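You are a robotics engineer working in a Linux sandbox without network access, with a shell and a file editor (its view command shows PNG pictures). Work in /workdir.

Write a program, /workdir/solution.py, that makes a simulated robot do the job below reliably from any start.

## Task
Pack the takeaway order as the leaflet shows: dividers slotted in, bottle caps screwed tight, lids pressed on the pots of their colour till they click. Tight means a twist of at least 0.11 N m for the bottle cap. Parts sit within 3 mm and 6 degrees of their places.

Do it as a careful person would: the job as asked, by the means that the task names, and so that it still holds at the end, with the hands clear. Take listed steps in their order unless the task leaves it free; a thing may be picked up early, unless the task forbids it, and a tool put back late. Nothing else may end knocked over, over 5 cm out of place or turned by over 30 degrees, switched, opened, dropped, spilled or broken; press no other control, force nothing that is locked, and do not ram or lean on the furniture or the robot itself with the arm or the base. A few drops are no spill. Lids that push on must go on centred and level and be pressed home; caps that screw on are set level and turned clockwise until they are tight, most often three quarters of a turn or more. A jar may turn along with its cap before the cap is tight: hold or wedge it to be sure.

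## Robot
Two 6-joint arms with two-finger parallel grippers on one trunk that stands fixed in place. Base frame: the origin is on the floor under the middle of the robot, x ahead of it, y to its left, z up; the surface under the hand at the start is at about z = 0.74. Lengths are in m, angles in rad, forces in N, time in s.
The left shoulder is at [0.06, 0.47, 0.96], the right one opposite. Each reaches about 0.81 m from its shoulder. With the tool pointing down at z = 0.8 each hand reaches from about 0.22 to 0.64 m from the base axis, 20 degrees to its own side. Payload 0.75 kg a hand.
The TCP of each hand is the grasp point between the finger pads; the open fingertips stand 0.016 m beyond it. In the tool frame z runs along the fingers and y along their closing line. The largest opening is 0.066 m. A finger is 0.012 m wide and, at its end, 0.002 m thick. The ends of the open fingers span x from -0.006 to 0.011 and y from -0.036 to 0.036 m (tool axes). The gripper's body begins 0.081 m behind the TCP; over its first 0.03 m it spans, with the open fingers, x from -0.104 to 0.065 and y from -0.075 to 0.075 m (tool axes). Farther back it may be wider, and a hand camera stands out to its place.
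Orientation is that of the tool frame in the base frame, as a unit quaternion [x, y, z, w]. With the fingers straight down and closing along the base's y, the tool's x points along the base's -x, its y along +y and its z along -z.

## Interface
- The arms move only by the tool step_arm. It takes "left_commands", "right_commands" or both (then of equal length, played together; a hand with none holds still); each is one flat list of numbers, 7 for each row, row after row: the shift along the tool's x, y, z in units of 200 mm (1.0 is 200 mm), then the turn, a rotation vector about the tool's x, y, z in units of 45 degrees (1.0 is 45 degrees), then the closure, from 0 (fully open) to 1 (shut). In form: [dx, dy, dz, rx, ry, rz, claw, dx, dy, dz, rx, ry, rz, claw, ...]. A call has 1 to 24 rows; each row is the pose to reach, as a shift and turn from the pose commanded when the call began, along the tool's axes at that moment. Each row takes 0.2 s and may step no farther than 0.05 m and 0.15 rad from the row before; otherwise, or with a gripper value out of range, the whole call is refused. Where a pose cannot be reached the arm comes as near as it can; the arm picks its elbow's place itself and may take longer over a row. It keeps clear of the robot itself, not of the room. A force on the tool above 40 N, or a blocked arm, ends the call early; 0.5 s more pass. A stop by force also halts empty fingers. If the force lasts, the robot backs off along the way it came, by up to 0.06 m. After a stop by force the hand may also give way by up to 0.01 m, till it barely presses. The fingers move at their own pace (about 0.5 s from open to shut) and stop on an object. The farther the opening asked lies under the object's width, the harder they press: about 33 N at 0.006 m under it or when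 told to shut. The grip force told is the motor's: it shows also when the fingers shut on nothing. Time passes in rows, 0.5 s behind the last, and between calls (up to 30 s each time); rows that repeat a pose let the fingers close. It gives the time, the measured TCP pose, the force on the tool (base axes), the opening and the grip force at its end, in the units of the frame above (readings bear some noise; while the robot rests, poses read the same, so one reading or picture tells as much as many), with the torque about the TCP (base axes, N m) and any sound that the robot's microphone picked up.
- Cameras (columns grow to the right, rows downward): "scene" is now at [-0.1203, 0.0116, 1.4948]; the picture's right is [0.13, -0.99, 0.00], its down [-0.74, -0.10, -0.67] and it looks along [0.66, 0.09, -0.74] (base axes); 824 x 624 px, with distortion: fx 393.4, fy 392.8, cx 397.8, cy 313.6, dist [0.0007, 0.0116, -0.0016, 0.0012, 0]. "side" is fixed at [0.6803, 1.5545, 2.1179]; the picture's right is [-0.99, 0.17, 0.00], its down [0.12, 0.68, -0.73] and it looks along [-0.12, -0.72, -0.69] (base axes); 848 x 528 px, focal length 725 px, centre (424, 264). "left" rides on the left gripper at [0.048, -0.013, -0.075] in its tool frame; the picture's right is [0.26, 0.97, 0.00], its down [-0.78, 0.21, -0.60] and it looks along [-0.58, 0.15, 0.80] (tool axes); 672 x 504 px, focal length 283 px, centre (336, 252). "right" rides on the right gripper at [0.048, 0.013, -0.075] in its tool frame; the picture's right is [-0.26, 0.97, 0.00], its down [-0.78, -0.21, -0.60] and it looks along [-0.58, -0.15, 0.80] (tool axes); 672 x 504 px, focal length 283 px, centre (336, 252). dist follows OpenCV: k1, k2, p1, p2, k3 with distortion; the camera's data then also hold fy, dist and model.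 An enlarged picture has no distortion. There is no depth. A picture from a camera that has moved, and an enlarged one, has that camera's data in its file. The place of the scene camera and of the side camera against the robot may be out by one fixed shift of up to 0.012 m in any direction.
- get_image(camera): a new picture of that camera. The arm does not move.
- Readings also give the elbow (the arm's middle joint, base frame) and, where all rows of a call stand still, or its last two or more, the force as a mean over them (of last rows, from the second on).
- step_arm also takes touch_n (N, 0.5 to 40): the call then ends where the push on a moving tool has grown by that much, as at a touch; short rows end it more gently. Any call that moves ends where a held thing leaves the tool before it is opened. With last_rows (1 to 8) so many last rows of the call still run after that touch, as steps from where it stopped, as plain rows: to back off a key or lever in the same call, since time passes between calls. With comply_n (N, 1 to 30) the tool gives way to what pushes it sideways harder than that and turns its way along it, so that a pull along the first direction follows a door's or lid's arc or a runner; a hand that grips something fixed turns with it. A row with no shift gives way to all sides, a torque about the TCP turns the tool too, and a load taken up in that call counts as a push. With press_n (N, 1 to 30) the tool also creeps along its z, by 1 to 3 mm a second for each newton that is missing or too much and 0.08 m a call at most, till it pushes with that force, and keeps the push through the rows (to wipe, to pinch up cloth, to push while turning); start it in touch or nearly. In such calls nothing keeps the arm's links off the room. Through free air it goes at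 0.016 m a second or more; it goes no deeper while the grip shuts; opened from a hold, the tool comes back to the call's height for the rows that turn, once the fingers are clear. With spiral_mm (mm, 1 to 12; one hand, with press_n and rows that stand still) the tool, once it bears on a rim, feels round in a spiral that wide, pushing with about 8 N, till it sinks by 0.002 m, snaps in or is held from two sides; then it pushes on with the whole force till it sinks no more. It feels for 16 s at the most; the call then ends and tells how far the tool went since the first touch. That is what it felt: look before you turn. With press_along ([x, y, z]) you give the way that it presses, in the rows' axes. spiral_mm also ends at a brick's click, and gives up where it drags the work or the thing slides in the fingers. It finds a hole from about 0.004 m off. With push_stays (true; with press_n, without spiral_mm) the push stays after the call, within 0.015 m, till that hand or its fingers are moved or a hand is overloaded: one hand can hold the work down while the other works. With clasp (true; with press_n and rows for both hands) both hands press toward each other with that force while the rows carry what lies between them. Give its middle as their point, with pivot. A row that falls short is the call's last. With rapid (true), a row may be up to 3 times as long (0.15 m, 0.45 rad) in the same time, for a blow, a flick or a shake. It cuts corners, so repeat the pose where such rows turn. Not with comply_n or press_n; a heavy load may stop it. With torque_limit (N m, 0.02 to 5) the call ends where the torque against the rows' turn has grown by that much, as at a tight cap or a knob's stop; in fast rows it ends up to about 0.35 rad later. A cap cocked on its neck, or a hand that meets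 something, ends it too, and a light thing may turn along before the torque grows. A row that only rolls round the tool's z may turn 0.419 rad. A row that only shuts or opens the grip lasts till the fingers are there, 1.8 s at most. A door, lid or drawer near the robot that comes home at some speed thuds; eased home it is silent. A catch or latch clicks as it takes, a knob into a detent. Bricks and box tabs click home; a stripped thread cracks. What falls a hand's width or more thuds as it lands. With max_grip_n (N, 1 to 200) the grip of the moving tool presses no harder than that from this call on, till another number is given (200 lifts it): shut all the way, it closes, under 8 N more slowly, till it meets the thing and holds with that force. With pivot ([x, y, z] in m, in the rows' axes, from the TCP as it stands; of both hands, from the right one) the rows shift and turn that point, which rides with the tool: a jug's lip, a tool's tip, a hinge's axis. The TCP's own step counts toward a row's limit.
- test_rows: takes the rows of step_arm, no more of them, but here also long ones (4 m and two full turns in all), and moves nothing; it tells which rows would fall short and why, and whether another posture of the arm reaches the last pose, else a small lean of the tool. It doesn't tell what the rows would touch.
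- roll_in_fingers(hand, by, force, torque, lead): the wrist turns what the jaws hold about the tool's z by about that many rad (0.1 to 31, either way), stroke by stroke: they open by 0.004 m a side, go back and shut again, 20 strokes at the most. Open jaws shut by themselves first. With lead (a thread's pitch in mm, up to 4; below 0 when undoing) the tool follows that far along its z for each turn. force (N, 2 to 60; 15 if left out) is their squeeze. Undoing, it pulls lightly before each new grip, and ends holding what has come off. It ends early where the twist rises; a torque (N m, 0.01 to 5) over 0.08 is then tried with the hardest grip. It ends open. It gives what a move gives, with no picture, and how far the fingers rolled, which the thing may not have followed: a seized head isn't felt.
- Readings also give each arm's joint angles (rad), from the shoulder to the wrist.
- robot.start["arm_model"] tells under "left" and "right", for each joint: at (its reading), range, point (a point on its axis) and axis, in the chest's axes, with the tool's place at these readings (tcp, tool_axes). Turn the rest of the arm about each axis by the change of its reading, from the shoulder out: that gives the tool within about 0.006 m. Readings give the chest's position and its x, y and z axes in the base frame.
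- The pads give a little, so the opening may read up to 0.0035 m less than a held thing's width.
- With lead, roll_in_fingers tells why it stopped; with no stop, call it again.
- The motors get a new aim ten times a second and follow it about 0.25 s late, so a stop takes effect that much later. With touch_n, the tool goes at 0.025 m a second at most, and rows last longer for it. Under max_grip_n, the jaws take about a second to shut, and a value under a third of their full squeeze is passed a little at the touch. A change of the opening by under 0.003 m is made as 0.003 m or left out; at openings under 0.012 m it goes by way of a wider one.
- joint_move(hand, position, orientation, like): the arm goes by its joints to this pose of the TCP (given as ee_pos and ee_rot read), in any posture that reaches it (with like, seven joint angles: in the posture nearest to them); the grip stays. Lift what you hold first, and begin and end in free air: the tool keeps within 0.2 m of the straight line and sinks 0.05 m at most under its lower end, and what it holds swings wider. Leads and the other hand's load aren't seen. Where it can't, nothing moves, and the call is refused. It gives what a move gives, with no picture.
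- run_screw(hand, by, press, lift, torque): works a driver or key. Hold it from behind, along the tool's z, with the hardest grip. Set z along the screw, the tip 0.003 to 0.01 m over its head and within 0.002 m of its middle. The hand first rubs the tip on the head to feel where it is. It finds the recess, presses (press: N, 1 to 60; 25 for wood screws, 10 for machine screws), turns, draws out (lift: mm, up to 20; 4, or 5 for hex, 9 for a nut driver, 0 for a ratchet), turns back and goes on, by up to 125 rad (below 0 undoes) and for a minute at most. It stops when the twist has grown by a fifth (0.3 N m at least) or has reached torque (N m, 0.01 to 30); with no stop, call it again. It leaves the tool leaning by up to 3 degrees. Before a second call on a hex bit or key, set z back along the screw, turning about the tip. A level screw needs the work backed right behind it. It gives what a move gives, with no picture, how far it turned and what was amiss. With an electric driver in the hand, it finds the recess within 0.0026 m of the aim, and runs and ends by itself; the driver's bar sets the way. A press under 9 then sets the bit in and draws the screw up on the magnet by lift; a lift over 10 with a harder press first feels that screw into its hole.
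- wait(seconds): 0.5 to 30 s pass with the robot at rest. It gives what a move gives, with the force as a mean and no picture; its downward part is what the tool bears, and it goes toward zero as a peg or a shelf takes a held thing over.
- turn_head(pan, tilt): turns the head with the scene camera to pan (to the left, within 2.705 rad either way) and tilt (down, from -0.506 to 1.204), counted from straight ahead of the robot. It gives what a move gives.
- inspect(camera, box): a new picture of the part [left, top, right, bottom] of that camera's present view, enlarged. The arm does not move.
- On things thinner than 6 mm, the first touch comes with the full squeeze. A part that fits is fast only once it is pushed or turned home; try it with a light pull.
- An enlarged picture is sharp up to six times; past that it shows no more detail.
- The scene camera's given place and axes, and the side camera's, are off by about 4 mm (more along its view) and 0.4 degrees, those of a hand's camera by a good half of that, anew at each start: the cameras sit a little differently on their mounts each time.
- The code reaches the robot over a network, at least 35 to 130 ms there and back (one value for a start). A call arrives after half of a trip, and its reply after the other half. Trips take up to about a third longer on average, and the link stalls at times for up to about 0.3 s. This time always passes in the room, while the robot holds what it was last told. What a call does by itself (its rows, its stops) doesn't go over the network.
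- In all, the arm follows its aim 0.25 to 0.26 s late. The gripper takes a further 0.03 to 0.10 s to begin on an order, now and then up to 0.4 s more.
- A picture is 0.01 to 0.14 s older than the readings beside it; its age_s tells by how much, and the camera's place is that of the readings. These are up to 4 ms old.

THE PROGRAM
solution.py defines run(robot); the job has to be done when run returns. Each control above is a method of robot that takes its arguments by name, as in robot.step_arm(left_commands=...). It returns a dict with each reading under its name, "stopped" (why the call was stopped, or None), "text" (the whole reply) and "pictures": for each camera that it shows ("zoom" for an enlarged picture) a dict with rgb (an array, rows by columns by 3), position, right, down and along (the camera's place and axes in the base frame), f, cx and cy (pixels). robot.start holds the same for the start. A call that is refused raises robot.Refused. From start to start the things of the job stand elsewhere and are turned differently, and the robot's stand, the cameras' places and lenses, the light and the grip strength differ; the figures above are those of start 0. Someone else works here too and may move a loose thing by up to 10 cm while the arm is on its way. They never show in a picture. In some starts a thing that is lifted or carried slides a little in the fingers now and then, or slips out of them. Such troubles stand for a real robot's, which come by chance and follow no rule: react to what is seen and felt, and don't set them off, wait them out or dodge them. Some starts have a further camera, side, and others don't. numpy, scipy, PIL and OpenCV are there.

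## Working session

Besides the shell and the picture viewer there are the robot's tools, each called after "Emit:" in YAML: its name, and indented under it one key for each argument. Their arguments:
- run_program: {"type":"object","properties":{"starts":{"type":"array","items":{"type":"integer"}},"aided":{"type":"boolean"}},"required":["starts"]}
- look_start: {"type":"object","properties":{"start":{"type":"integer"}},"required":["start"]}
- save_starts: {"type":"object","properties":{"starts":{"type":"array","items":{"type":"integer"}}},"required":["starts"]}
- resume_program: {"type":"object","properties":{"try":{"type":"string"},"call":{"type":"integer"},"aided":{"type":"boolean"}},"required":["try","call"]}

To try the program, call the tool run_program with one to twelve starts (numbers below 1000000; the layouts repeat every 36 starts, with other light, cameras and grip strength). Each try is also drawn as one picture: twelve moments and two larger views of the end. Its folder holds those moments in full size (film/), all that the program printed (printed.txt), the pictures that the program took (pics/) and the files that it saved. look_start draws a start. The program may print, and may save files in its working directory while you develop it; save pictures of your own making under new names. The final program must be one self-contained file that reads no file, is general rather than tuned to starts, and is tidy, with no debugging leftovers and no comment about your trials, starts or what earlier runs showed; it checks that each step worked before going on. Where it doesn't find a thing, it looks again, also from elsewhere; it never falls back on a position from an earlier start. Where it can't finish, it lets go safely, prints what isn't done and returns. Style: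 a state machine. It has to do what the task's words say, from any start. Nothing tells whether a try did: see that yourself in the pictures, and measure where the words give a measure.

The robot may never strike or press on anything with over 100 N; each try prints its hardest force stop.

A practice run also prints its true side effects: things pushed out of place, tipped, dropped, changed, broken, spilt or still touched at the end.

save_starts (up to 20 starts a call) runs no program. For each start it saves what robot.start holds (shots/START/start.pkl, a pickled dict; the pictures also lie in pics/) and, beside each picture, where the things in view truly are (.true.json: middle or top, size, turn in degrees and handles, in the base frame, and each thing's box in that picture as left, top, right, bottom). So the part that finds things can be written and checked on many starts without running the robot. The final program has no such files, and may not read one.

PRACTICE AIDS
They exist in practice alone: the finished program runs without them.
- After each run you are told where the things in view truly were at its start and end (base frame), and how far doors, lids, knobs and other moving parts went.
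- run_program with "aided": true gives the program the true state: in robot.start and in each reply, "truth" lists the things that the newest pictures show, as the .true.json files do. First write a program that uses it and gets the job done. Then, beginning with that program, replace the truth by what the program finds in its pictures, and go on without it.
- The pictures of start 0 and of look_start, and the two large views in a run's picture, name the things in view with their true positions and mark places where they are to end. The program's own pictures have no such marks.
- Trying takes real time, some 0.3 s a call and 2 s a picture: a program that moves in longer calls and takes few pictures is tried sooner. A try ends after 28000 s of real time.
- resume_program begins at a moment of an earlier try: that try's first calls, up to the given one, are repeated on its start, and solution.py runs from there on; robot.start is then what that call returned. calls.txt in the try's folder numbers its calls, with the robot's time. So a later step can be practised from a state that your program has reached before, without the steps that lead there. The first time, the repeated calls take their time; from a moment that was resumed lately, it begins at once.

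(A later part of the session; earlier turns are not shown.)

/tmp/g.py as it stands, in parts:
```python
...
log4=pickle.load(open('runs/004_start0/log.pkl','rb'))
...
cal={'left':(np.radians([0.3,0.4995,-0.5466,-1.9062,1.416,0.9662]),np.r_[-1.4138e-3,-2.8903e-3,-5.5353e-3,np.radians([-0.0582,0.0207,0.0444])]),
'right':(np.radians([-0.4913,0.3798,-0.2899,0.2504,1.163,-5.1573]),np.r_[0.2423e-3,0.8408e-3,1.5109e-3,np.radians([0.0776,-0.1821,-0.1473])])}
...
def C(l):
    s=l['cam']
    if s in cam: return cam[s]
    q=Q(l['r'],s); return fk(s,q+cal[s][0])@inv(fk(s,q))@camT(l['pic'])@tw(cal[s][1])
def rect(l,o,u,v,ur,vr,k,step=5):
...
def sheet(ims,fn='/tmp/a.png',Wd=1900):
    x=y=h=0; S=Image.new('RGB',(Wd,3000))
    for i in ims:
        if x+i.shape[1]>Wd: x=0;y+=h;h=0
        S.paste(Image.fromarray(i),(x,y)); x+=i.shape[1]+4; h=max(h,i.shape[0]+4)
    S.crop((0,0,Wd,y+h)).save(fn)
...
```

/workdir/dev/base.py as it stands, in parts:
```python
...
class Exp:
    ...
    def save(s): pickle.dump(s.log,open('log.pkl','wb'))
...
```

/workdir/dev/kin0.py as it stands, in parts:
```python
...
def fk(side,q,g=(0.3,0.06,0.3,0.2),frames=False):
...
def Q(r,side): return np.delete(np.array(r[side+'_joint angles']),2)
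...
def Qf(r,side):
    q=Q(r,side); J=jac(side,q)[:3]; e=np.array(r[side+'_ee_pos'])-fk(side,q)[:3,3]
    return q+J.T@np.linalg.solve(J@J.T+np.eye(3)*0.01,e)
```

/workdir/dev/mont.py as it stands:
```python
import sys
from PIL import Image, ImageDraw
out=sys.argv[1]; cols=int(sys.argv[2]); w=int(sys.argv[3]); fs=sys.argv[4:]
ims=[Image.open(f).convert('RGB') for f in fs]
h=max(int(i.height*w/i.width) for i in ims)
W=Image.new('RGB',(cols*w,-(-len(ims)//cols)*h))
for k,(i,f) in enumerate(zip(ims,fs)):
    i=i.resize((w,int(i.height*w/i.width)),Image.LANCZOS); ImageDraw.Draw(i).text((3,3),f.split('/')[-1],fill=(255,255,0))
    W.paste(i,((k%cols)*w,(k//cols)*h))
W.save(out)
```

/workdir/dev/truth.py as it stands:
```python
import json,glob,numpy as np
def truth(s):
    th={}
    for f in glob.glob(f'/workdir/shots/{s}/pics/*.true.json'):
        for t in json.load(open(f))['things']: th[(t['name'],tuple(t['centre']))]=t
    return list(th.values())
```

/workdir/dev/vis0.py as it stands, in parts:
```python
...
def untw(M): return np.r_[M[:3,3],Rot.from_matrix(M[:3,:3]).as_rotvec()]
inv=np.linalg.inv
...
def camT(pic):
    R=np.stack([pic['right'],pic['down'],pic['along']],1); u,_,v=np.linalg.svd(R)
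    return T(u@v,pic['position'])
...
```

View /tmp/a.png

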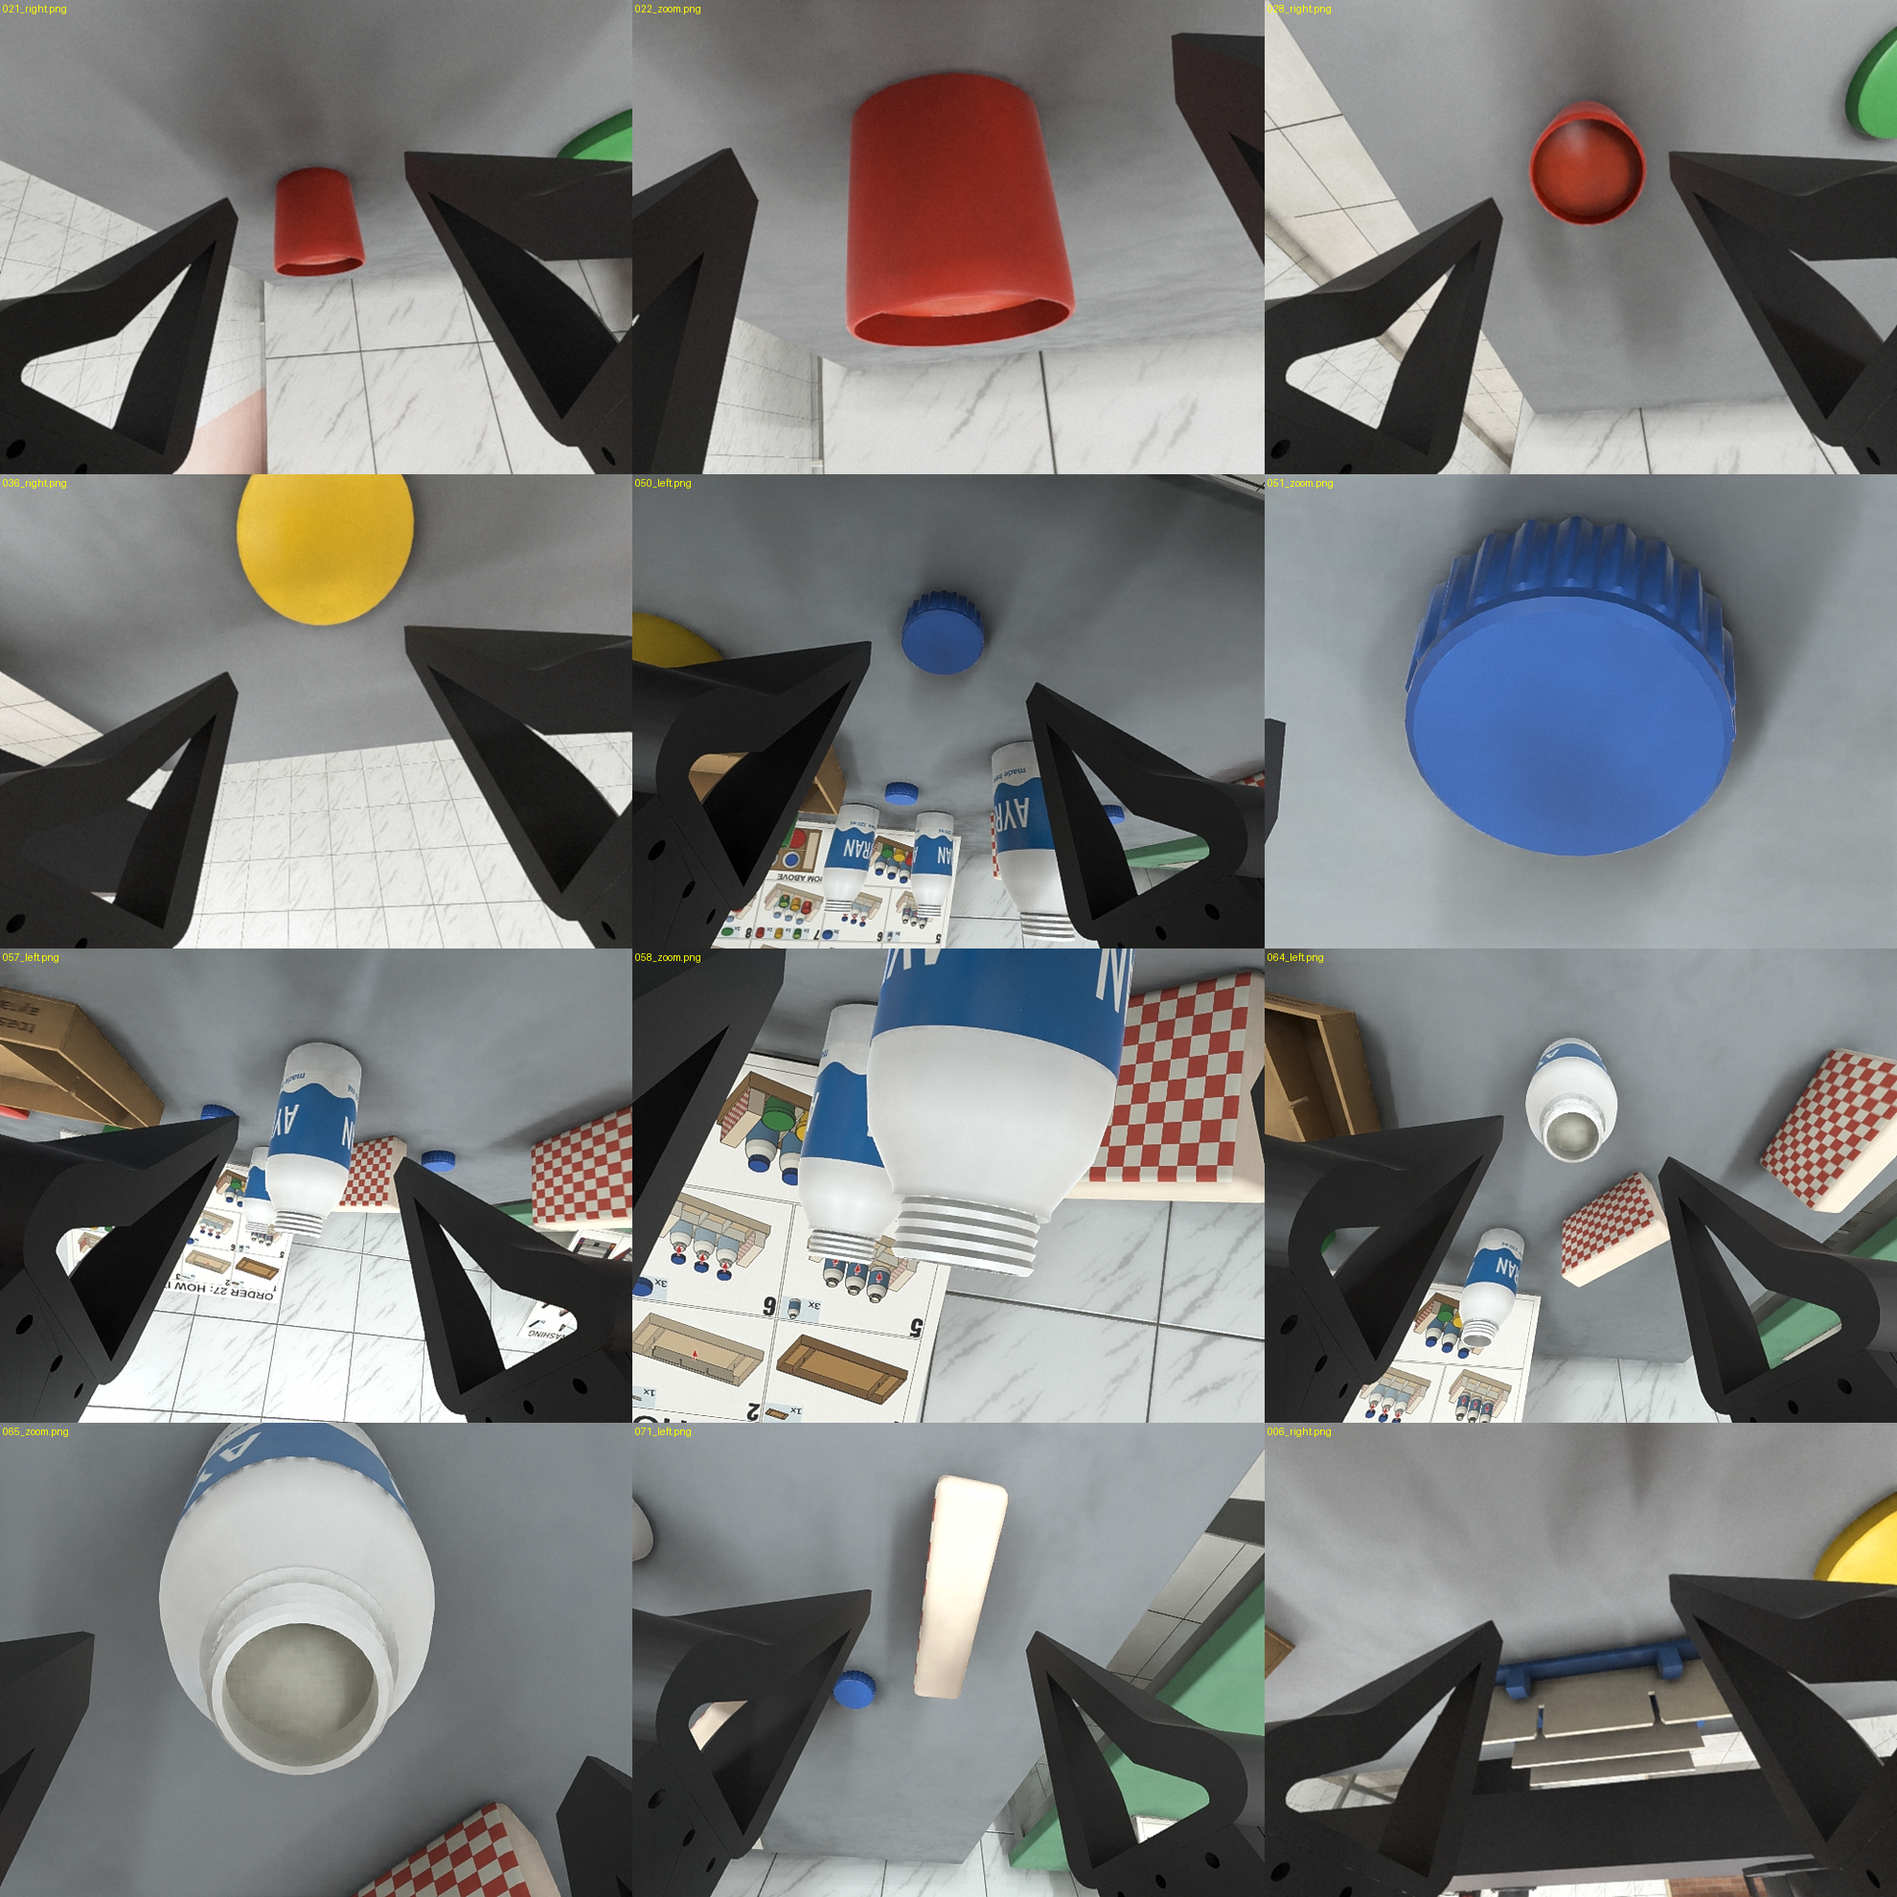

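```bash
cd /workdir; df -h . | tail -1; free -g | head -2; cat runs/005_start0/pics/006_right.json; echo; cat runs/005_start0/pics/007_zoom.json; echo; head -12 runs/005_start0/calls.txt | cut -c1-200; python3 - <<'E'
import sys; sys.path.insert(0,'dev')
from kin0 import *
log=pickle.load(open('runs/004_start0/log.pkl','rb'))+pickle.load(open('runs/005_start0/log.pkl','rb'))
for s in ('left','right'):
    X=np.array([untw(inv(fk(s,Qf(l['r'],s)))@camT(l['pic'])) for l in log if l['cam']==s and l['box'] is None])
    print(s,X.mean(0),X.std(0)*1000)
print({k:(v if k!='rgb' else v.shape) for k,v in log[1]['pic'].items()})
st=pickle.load(open('shots/3/start.pkl','rb')); print(st.keys()); print({k:(v if k!='rgb' else v.shape) for k,v in st['pictures']['scene'].items()})
print(log[30]['r']['text'])
E
```

```text
/dev/vda        252G  1.7G   80G   3% /
               total        used        free      shared  buff/cache   available
Mem:               3           0           3           0           0           3
{"position": [0.4476, -0.2495, 0.8527], "right": [-0.2515, -0.9667, 0.0479], "down": [-0.6454, 0.2043, 0.7361], "along": [-0.7212, 0.1543, -0.6753], "f": 282.9, "cx": 336.0, "cy": 252.0, "age_s": 0.04}
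{"position": [0.4476, -0.2495, 0.8527], "right": [-0.2515, -0.9667, 0.0479], "down": [-0.6453, 0.2043, 0.7361], "along": [-0.7213, 0.1543, -0.6752], "f": 565.7, "cx": 274.0, "cy": 166.0, "age_s": 0.047}
1 2.0 s step_arm
2 7.5 s step_arm
3 8.9 s step_arm
4 10.1 s step_arm
5 10.2 s get_image
6 10.4 s inspect
7 10.5 s inspect
8 12.0 s step_arm
9 17.3 s step_arm
10 18.6 s step_arm
11 19.8 s step_arm
12 19.9 s get_image
left [ 0.0479 -0.0125 -0.0756 -0.5437 -0.419   1.2638] [0.666  0.4658 0.2034 0.9704 1.18   0.7463]
right [ 0.0479  0.0127 -0.0757 -0.4487 -0.5839  1.7599] [0.2813 0.2073 0.2525 0.8142 0.9675 1.0904]
{'position': array([-0.1203,  0.0116,  1.4948]), 'right': array([ 0.1318, -0.9913,  0.    ]), 'down': array([-0.7384, -0.0982, -0.6671]), 'along': array([ 0.6613,  0.0879, -0.7449]), 'f': 2362.6, 'cx': 360.0, 'cy': 111.6, 'age_s': 0.033, 'rgb': (626, 824, 3)}
dict_keys(['stopped', 'text', 'clock', 'left_ee_pos', 'left_ee_rot', 'left_contact_force', 'left_ft_torque', 'left_grip_width', 'left_grip_force', 'left_joint angles', 'left_elbow', 'right_ee_pos', 'right_ee_rot', 'right_contact_force', 'right_ft_torque', 'right_grip_width', 'right_grip_force', 'right_joint angles', 'right_elbow', 'chest position', 'chest axes', 'head pan, tilt', 'pictures', 'arm_model'])
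{'position': array([-0.1213,  0.01  ,  1.493 ]), 'right': array([ 0.1168, -0.9932,  0.    ]), 'down': array([-0.7531, -0.0885, -0.6519]), 'along': array([ 0.6474,  0.0761, -0.7583]), 'f': 342.5, 'cx': 397.8, 'cy': 313.6, 'fy': 342.0, 'dist': array([ 0.0007,  0.0116, -0.0016,  0.0012,  0.    ]), 'model': 'radial', 'age_s': 0.039, 'rgb': (624, 824, 3)}
clock: 30.3
left_ee_pos: [0.4282, 0.0619, 0.9621]
left_ee_rot: [0.929, -0.369, 0.007, -0.007]
left_contact_force: [5.9, -6.7, 4.2]
left_ft_torque: [0.27, 0.13, 0.04]
left_grip_width: 0.0
left_grip_force: 25.6
left_joint angles: [0.843, 0.756, 0.0, 0.735, -0.017, 1.644, -3.056]
left_elbow: [0.226, 0.2841, 1.138]
left hand out of reach, approached as far as the arm can: row 1 (row 1: joint 6 at its end (1 is at the shoulder); short by 0.006 m and 0.122 rad)
right_ee_pos: [0.2504, -0.5524, 1.0466]
right_ee_rot: [-0.002, 1.0, 0.004, -0.002]
right_contact_force: [-0.2, 1.5, -0.4]
right_ft_torque: [-0.1, -0.07, 0.01]
right_grip_width: 0.0661
right_grip_force: 0.1
right_joint angles: [-0.415, -0.497, 0.0, 2.087, 0.007, 1.56, -0.419]
right_elbow: [-0.023, -0.4328, 1.252]
left joints allow a turn about the tool's z of: [0.0, -6.109]
chest position: [-0.0, -0.0, 0.9601]
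chest axes: [[1.0, 0.0, 0.0], [0.0, 1.0, 0.0], [0.0, 0.0, 1.0]]
head pan, tilt: [0.133, 0.841]
```

```bash
cd /workdir; python3 - <<'E'
import pickle
from PIL import Image
log=pickle.load(open('runs/004_start0/log.pkl','rb'))
import os; os.makedirs('/tmp/p',exist_ok=True)
for k,l in enumerate(log): Image.fromarray(l['pic']['rgb']).save(f'/tmp/p/{k:02d}.png')
E
python3 dev/mont.py /tmp/a.png 3 660 /tmp/p/{13,14,15,16,17,18,20,22,24,26,28,30}.png
```

```text
(no output)
```

View /tmp/a.png

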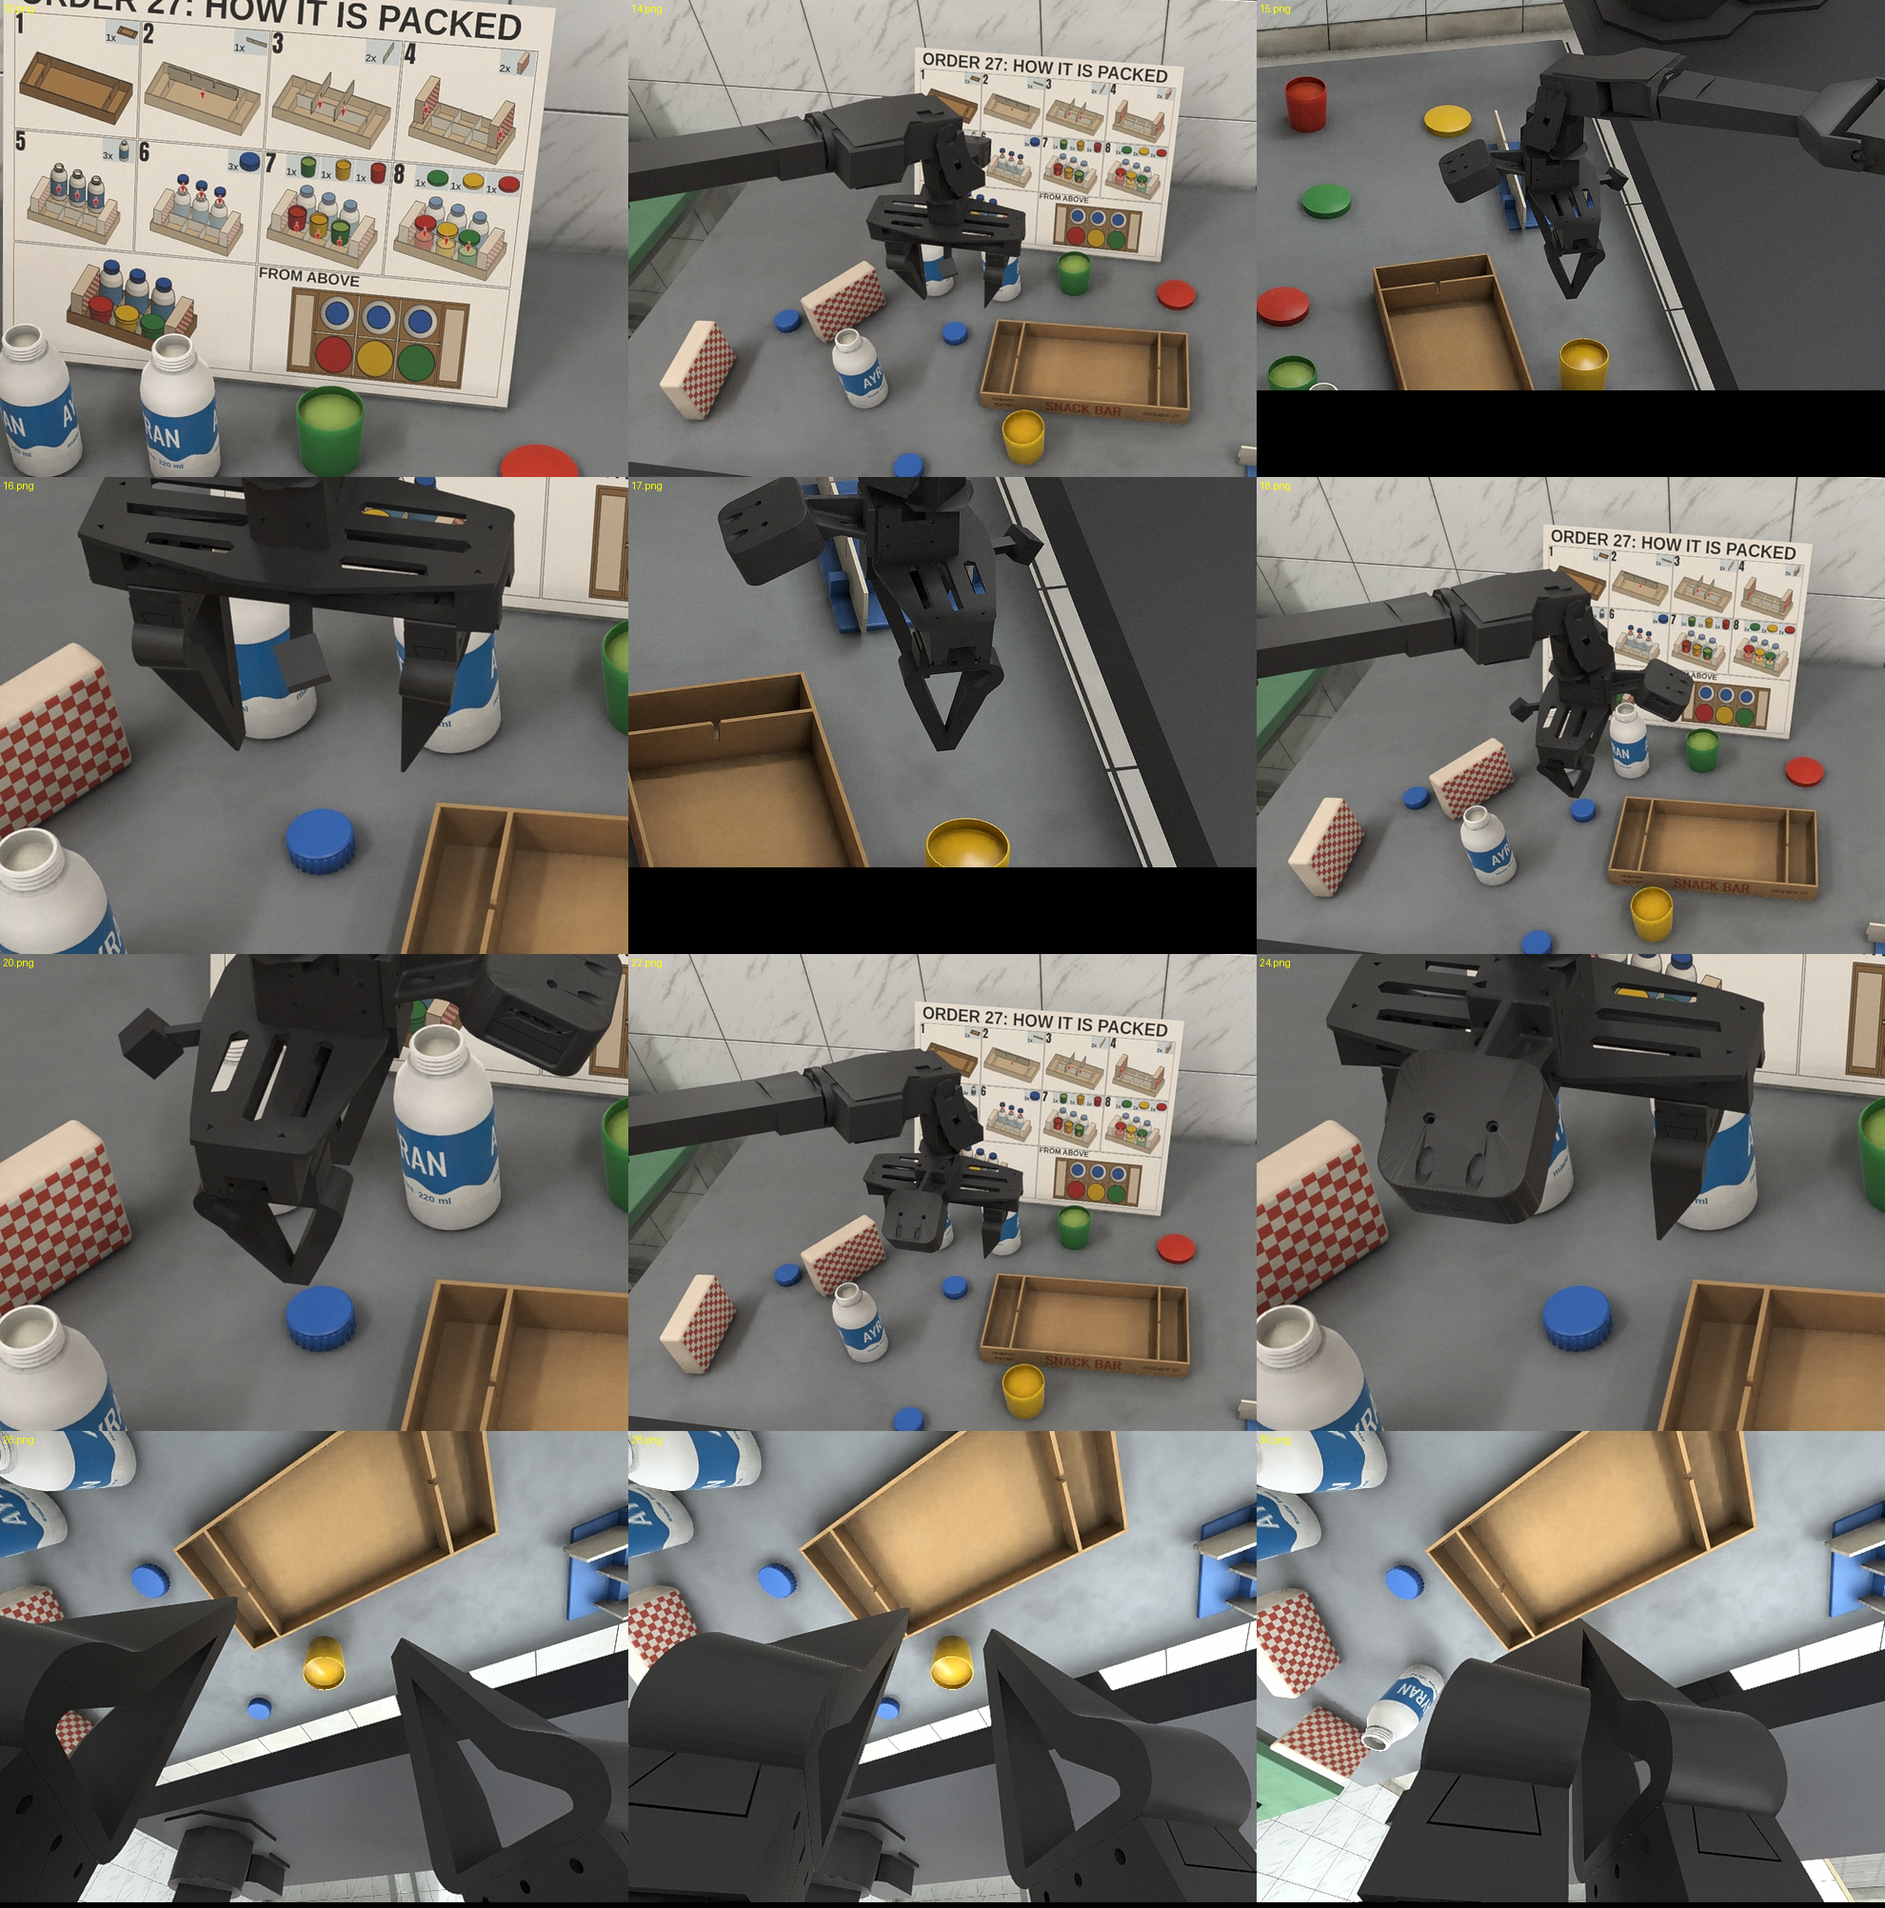

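```bash
cd /workdir; cat > /tmp/f1.py <<'E'
import sys; sys.path.insert(0,'/tmp'); sys.path.insert(0,'dev')
from g import *
def tool(l,s):
    q=Q(l['r'],s); return fk(s,q+cal[s][0])
ims=[]
# own camera rectified on the inner faces of the fingers
for l in (log[12],log[5]):
    s=l['cam']; M=tool(l,s); w=l['r'][s+'_grip_width']
    l=dict(l); l['pic']=dict(l['pic']); l['pic']['rgb']=(255*(l['pic']['rgb']/255.)**0.5).astype('u1')
    for sg in (1,-1):
        ims.append(rect(l,ap(M,[0,sg*w/2,0]),M[:3,0],M[:3,2],(-40,40),(-70,25),5))
for k in (16,17,20,21,24,25):
    l=dict(log4[k]); M=tool(l,'left'); l['pic']=dict(l['pic']); l['pic']['rgb']=(255*(l['pic']['rgb']/255.)**0.5).astype('u1')
    c=ap(inv(M),C(l)[:3,3]); print(k,c)
    if abs(c[1])>abs(c[0]): ims.append(rect(l,ap(M,[0,np.sign(c[1])*0.033,0]),M[:3,0],M[:3,2],(-50,50),(-90,25),4))
    else: ims.append(rect(l,M[:3,3],M[:3,1],M[:3,2],(-80,80),(-90,25),4))
sheet(ims)
E
python3 /tmp/f1.py
```

```text
16 [ 0.4818 -0.167  -0.5162]
17 [-0.3292  1.4015 -1.0656]
20 [-0.1695 -0.4833 -0.5141]
21 [ 1.3984  0.3228 -1.0723]
24 [-0.4839  0.1732 -0.5155]
25 [ 0.3138 -1.3995 -1.0725]
```

View /tmp/a.png

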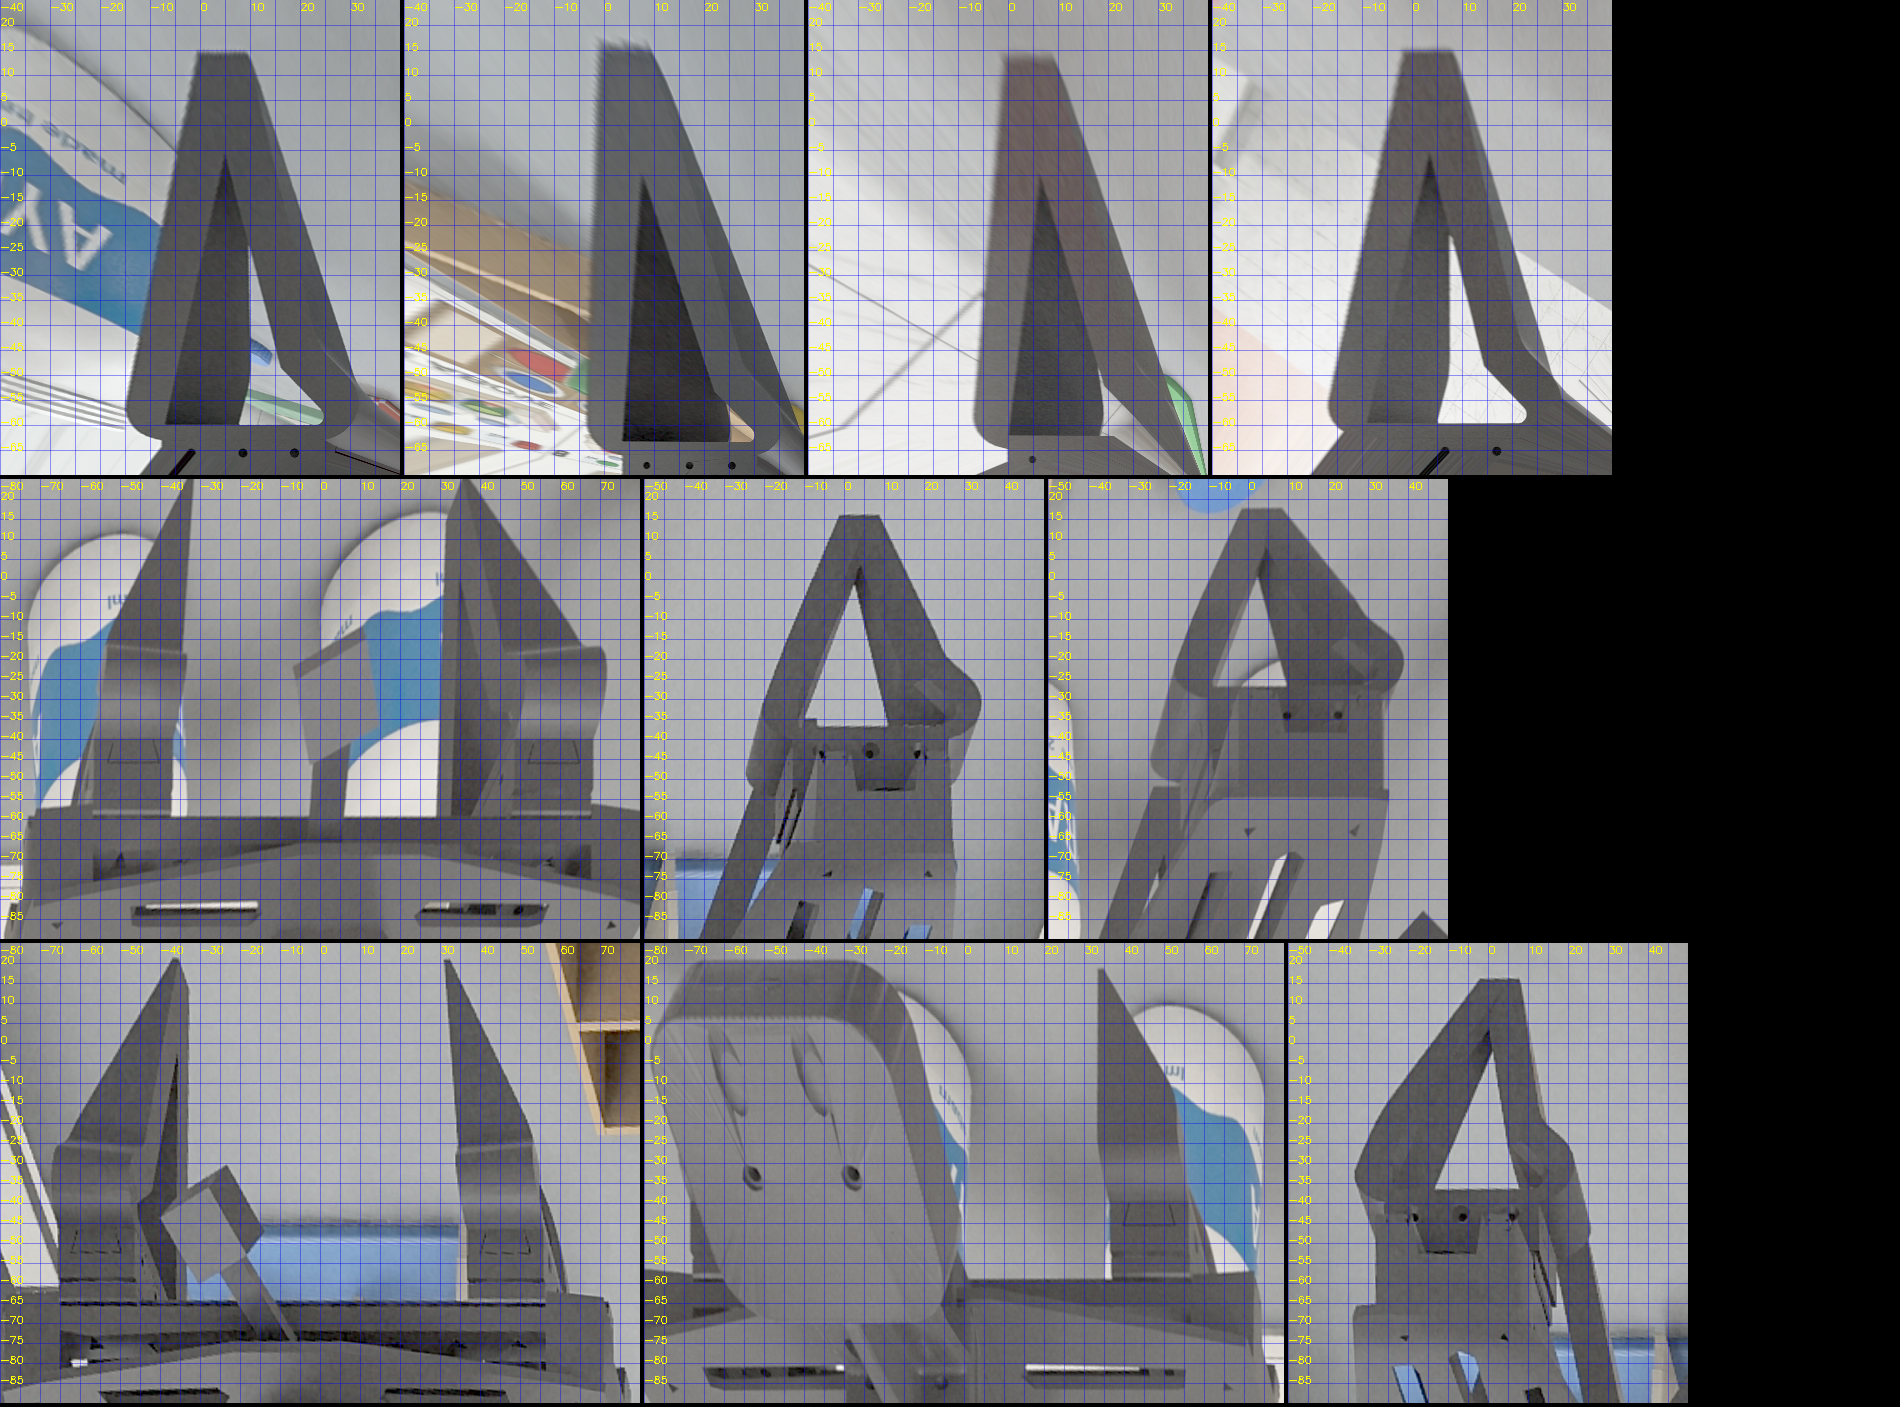

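```bash
mkdir -p /workdir/src && cd /workdir/src && cat > 10_geometry.py <<'E'
"""Packs the takeaway order into its carrier, in the order of the leaflet.

Every part has a small geometric model. The edges of these models are fitted to the pictures, and one Kalman
filter keeps the poses of the parts, the cameras' mounts and the errors of the arms' joints. A planner chooses arm,
grasp and path. A state machine takes each part through find, pick, carry, set, fasten and check.
"""
import itertools
from dataclasses import dataclass

import cv2
import numpy as np
from numpy.linalg import inv, norm
from scipy.spatial import ConvexHull
from scipy.spatial.transform import Rotation

MM = 1e-3
DEG = np.pi / 180
TABLE = 0.74


# ---------------------------------------------------------------------------------------------------- geometry

def turn(axis, angle):
    """Rotation matrix, or a stack of them, about the x (0), y (1) or z (2) axis."""
    angle = np.asarray(angle, float)
    i, j = (axis + 1) % 3, (axis + 2) % 3
    R = np.zeros(angle.shape + (3, 3))
    R[..., axis, axis] = 1
    R[..., i, i] = R[..., j, j] = np.cos(angle)
    R[..., j, i] = np.sin(angle)
    R[..., i, j] = -np.sin(angle)
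    return R


def pose(R=np.eye(3), p=(0, 0, 0)):
    R, p = np.asarray(R, float), np.asarray(p, float)
    M = np.zeros(np.broadcast_shapes(R.shape[:-2], p.shape[:-1]) + (4, 4))
    M[..., :3, :3], M[..., :3, 3], M[..., 3, 3] = R, p, 1
    return M


def shift(x=0.0, y=0.0, z=0.0):
    return pose(p=np.stack(np.broadcast_arrays(x, y, z), -1))


def upright(p, yaw=0.0):
    return pose(turn(2, yaw), p)


def yaw_of(M):
    return np.arctan2(M[..., 1, 0] - M[..., 0, 1], M[..., 0, 0] + M[..., 1, 1])


def lean_of(M):
    return np.arccos(np.clip(M[..., 2, 2], -1, 1))


def wrap(angle, period=2 * np.pi):
    return (angle + period / 2) % period - period / 2


def from_twist(x):
    return pose(Rotation.from_rotvec(x[..., 3:]).as_matrix(), x[..., :3])


def to_twist(M):
    return np.concatenate([M[..., :3, 3], Rotation.from_matrix(M[..., :3, :3]).as_rotvec()], -1)


def adjoint(M):
    R = M[:3, :3]
    return np.block([[R, np.cross(M[:3, 3], R.T).T], [np.zeros((3, 3)), R]])


def carry(M, X):
    """Points X moved by the pose M, or by each of a stack of poses."""
    X = np.asarray(X, float)
    if X.ndim == 1:
        return M[..., :3, :3] @ X + M[..., :3, 3]
    return X @ np.swapaxes(M[..., :3, :3], -1, -2) + M[..., None, :3, 3]


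def box(xs, ys, zs):
    """Corners of a box whose extents are given in millimetres."""
    return np.array(list(itertools.product(xs, ys, zs))) * MM


def rings(profile, count=24):
    """Points of a body of revolution whose (radius, height) pairs are given in millimetres."""
    a = np.arange(count) * 2 * np.pi / count
    return np.concatenate([np.c_[r * np.cos(a), r * np.sin(a), np.full(count, z)] for r, z in profile]) * MM


def skin(corners, spacing):
    """Points spread over the surface of the convex hull of some corners."""
    points = []
    for a, b, c in corners[ConvexHull(corners).simplices]:
        n = int(np.ceil(2 * max(norm(a - b), norm(b - c), norm(c - a)) / spacing))
        i, j = np.triu_indices(n + 1)
        points.append((np.outer(i, a) + np.outer(j - i, b) + np.outer(n - j, c)) / n)
    points = np.concatenate(points)
    outermost = np.argsort(-norm(points - corners.mean(0), axis=1))
    points = np.concatenate([corners, points[outermost]])
    return points[np.unique(np.floor(points / spacing), axis=0, return_index=True)[1]]


class Body:
    """A union of convex parts, each kept as the planes that bound it."""

    def __init__(self, *parts):
        self.parts = parts
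        planes = [np.unique(ConvexHull(part).equations.round(5), axis=0) for part in parts]
        self.starts = np.cumsum([0] + [len(p) for p in planes[:-1]])
        planes = np.concatenate(planes)
        self.normals, self.offsets = planes[:, :3].T, planes[:, 3]
        self.corners = np.concatenate(parts)
        self.low, self.high = self.corners.min(0), self.corners.max(0)
        self.middle, self.radius = (self.low + self.high) / 2, norm(self.high - self.low) / 2

    def distance(self, X, far=0.03):
        """A lower bound on the distance of each point, negative inside and at most `far`."""
        result = np.full(X.shape[:-1], far)
        near = np.all((X > self.low - far) & (X < self.high + far), -1)
        if near.any():
            depth = np.maximum.reduceat(X[near] @ self.normals + self.offsets, self.starts, 1)
            result[near] = np.minimum(depth.min(1), far)
        return result

    def hides(self, eye, X, behind=False):
        """Whether the body lies on the line from the eye to each point, or also on its continuation."""
        ray = eye - X
        result = np.zeros(len(X), bool)
        near = norm(np.cross(self.middle - X, ray), axis=1) < self.radius * norm(ray, axis=1)
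        if near.any():
            rate = ray[near] @ self.normals + 1e-12
            t = -(X[near] @ self.normals + self.offsets + 0.3 * MM) / rate
            enter = np.maximum.reduceat(np.where(rate < 0, t, -np.inf), self.starts, 1)
            leave = np.minimum.reduceat(np.where(rate > 0, t, np.inf), self.starts, 1)
            result[near] = ((enter < leave) & (enter < 1) & ((leave > 0) | behind)).any(1)
        return result
E
cd /workdir; cat > /tmp/f2.py <<'E'
import sys; sys.path.insert(0,'/tmp'); sys.path.insert(0,'dev')
from g import *
ims=[]
def axial(l,p,ur,vr,k):
    c=C(l)[:3,3]-p; u=np.array([-c[1],c[0],0]); u/=np.linalg.norm(u)
    print(l['tag'],c,np.degrees(np.arctan2(c[2],np.hypot(*c[:2]))))
    return rect(l,p,u,[0,0,1],ur,vr,k)
ims.append(axial(log[15],[0.365,0.361,0.74],(-40,40),(60,130),8))
ims.append(axial(log[14],[0.365,0.361,0.74],(-40,40),(-20,130),5))
ims.append(axial(log[6],[0.541,-0.413,0.74],(-40,40),(-15,65),8))
ims.append(axial(log[13],[0.255,0.269,0.74],(-30,30),(-20,40),8))
ims.append(rect(log[17],[0.365,0.361,0.86],[1,0,0],[0,1,0],(-30,30),(-30,30),8))
ims.append(rect(log[8],[0.541,-0.413,0.792],[1,0,0],[0,1,0],(-35,35),(-35,35),8))
sheet(ims)
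E
python3 /tmp/f2.py; python3 -c "
import sys; sys.path.insert(0,'dev')
from truth import *
for t in truth(0): print(t)"
```

```text
bottle_z [-0.1713 -0.0176  0.1251] 36.00222768984676
bottle [-0.1713 -0.0176  0.1251] 36.00223073965689
pot_z [-0.1494  0.0175  0.0836] 29.060527783131953
cap_z [-0.0802 -0.0123  0.1063] 52.634945528115956
{'name': 'takeaway carrier', 'centre': [0.432, 0.064, 0.757], 'size': [0.276, 0.133, 0.034], 'yaw': -88.0, 'tilt': 0, 'foot_top_z': [0.74, 0.774], 'box': [0, 0, 228, 158]}
{'name': 'long divider', 'centre': [0.316, -0.237, 0.766], 'size': [0.198, 0.003, 0.038], 'yaw': -90.0, 'tilt': 0, 'foot_top_z': [0.747, 0.785]}
{'name': 'short divider', 'centre': [0.236, -0.236, 0.766], 'size': [0.126, 0.003, 0.038], 'yaw': -90.0, 'tilt': 0, 'foot_top_z': [0.747, 0.785]}
{'name': 'short divider', 'centre': [0.276, -0.236, 0.766], 'size': [0.126, 0.003, 0.038], 'yaw': -90.0, 'tilt': 0, 'foot_top_z': [0.747, 0.785]}
{'name': 'ayran bottle', 'centre': [0.584, 0.324, 0.8], 'size': [0.054, 0.054, 0.12], 'yaw': 28.0, 'tilt': 0, 'foot_top_z': [0.74, 0.86], 'box': [283, 213, 326, 290]}
{'name': 'ayran bottle', 'centre': [0.587, 0.215, 0.8], 'size': [0.054, 0.054, 0.12], 'yaw': -137.0, 'tilt': 0, 'foot_top_z': [0.74, 0.86], 'box': [219, 211, 251, 272]}
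{'name': 'ayran bottle', 'centre': [0.365, 0.361, 0.8], 'size': [0.054, 0.054, 0.12], 'yaw': 178.0, 'tilt': 0, 'foot_top_z': [0.74, 0.86], 'box': [355, 36, 428, 110]}
{'name': 'relish pot', 'centre': [0.541, -0.413, 0.766], 'size': [0.052, 0.052, 0.052], 'yaw': 166.0, 'tilt': 0, 'foot_top_z': [0.74, 0.792]}
{'name': 'mustard pot', 'centre': [0.306, 0.13, 0.766], 'size': [0.052, 0.052, 0.052], 'yaw': 0.0, 'tilt': 0, 'foot_top_z': [0.74, 0.792]}
{'name': 'herb dip pot', 'centre': [0.61, 0.105, 0.766], 'size': [0.052, 0.052, 0.052], 'yaw': 36.0, 'tilt': 0, 'foot_top_z': [0.74, 0.792]}
{'name': 'wrapped toast', 'centre': [0.494, 0.432, 0.78], 'size': [0.112, 0.029, 0.08], 'yaw': 145.0, 'tilt': 0, 'foot_top_z': [0.74, 0.82], 'box': [359, 158, 455, 248]}
{'name': 'wrapped toast', 'centre': [0.347, 0.581, 0.78], 'size': [0.112, 0.029, 0.08], 'yaw': -175.0, 'tilt': 0, 'foot_top_z': [0.74, 0.82], 'box': [521, 49, 661, 175]}
{'name': 'bottle cap', 'centre': [0.255, 0.269, 0.747], 'size': [0.037, 0.037, 0.015], 'yaw': 109.0, 'tilt': 0, 'foot_top_z': [0.74, 0.755]}
{'name': 'bottle cap', 'centre': [0.482, 0.267, 0.747], 'size': [0.037, 0.037, 0.015], 'yaw': -45.0, 'tilt': 0, 'foot_top_z': [0.74, 0.755], 'box': [263, 137, 293, 170]}
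{'name': 'bottle cap', 'centre': [0.473, 0.523, 0.747], 'size': [0.037, 0.037, 0.015], 'yaw': -158.0, 'tilt': 0, 'foot_top_z': [0.74, 0.755], 'box': [450, 178, 476, 206]}
{'name': 'red pot lid', 'centre': [0.607, -0.056, 0.745], 'size': [0.059, 0.059, 0.01], 'yaw': 24.0, 'tilt': 0, 'foot_top_z': [0.74, 0.75], 'box': [0, 163, 44, 206]}
```

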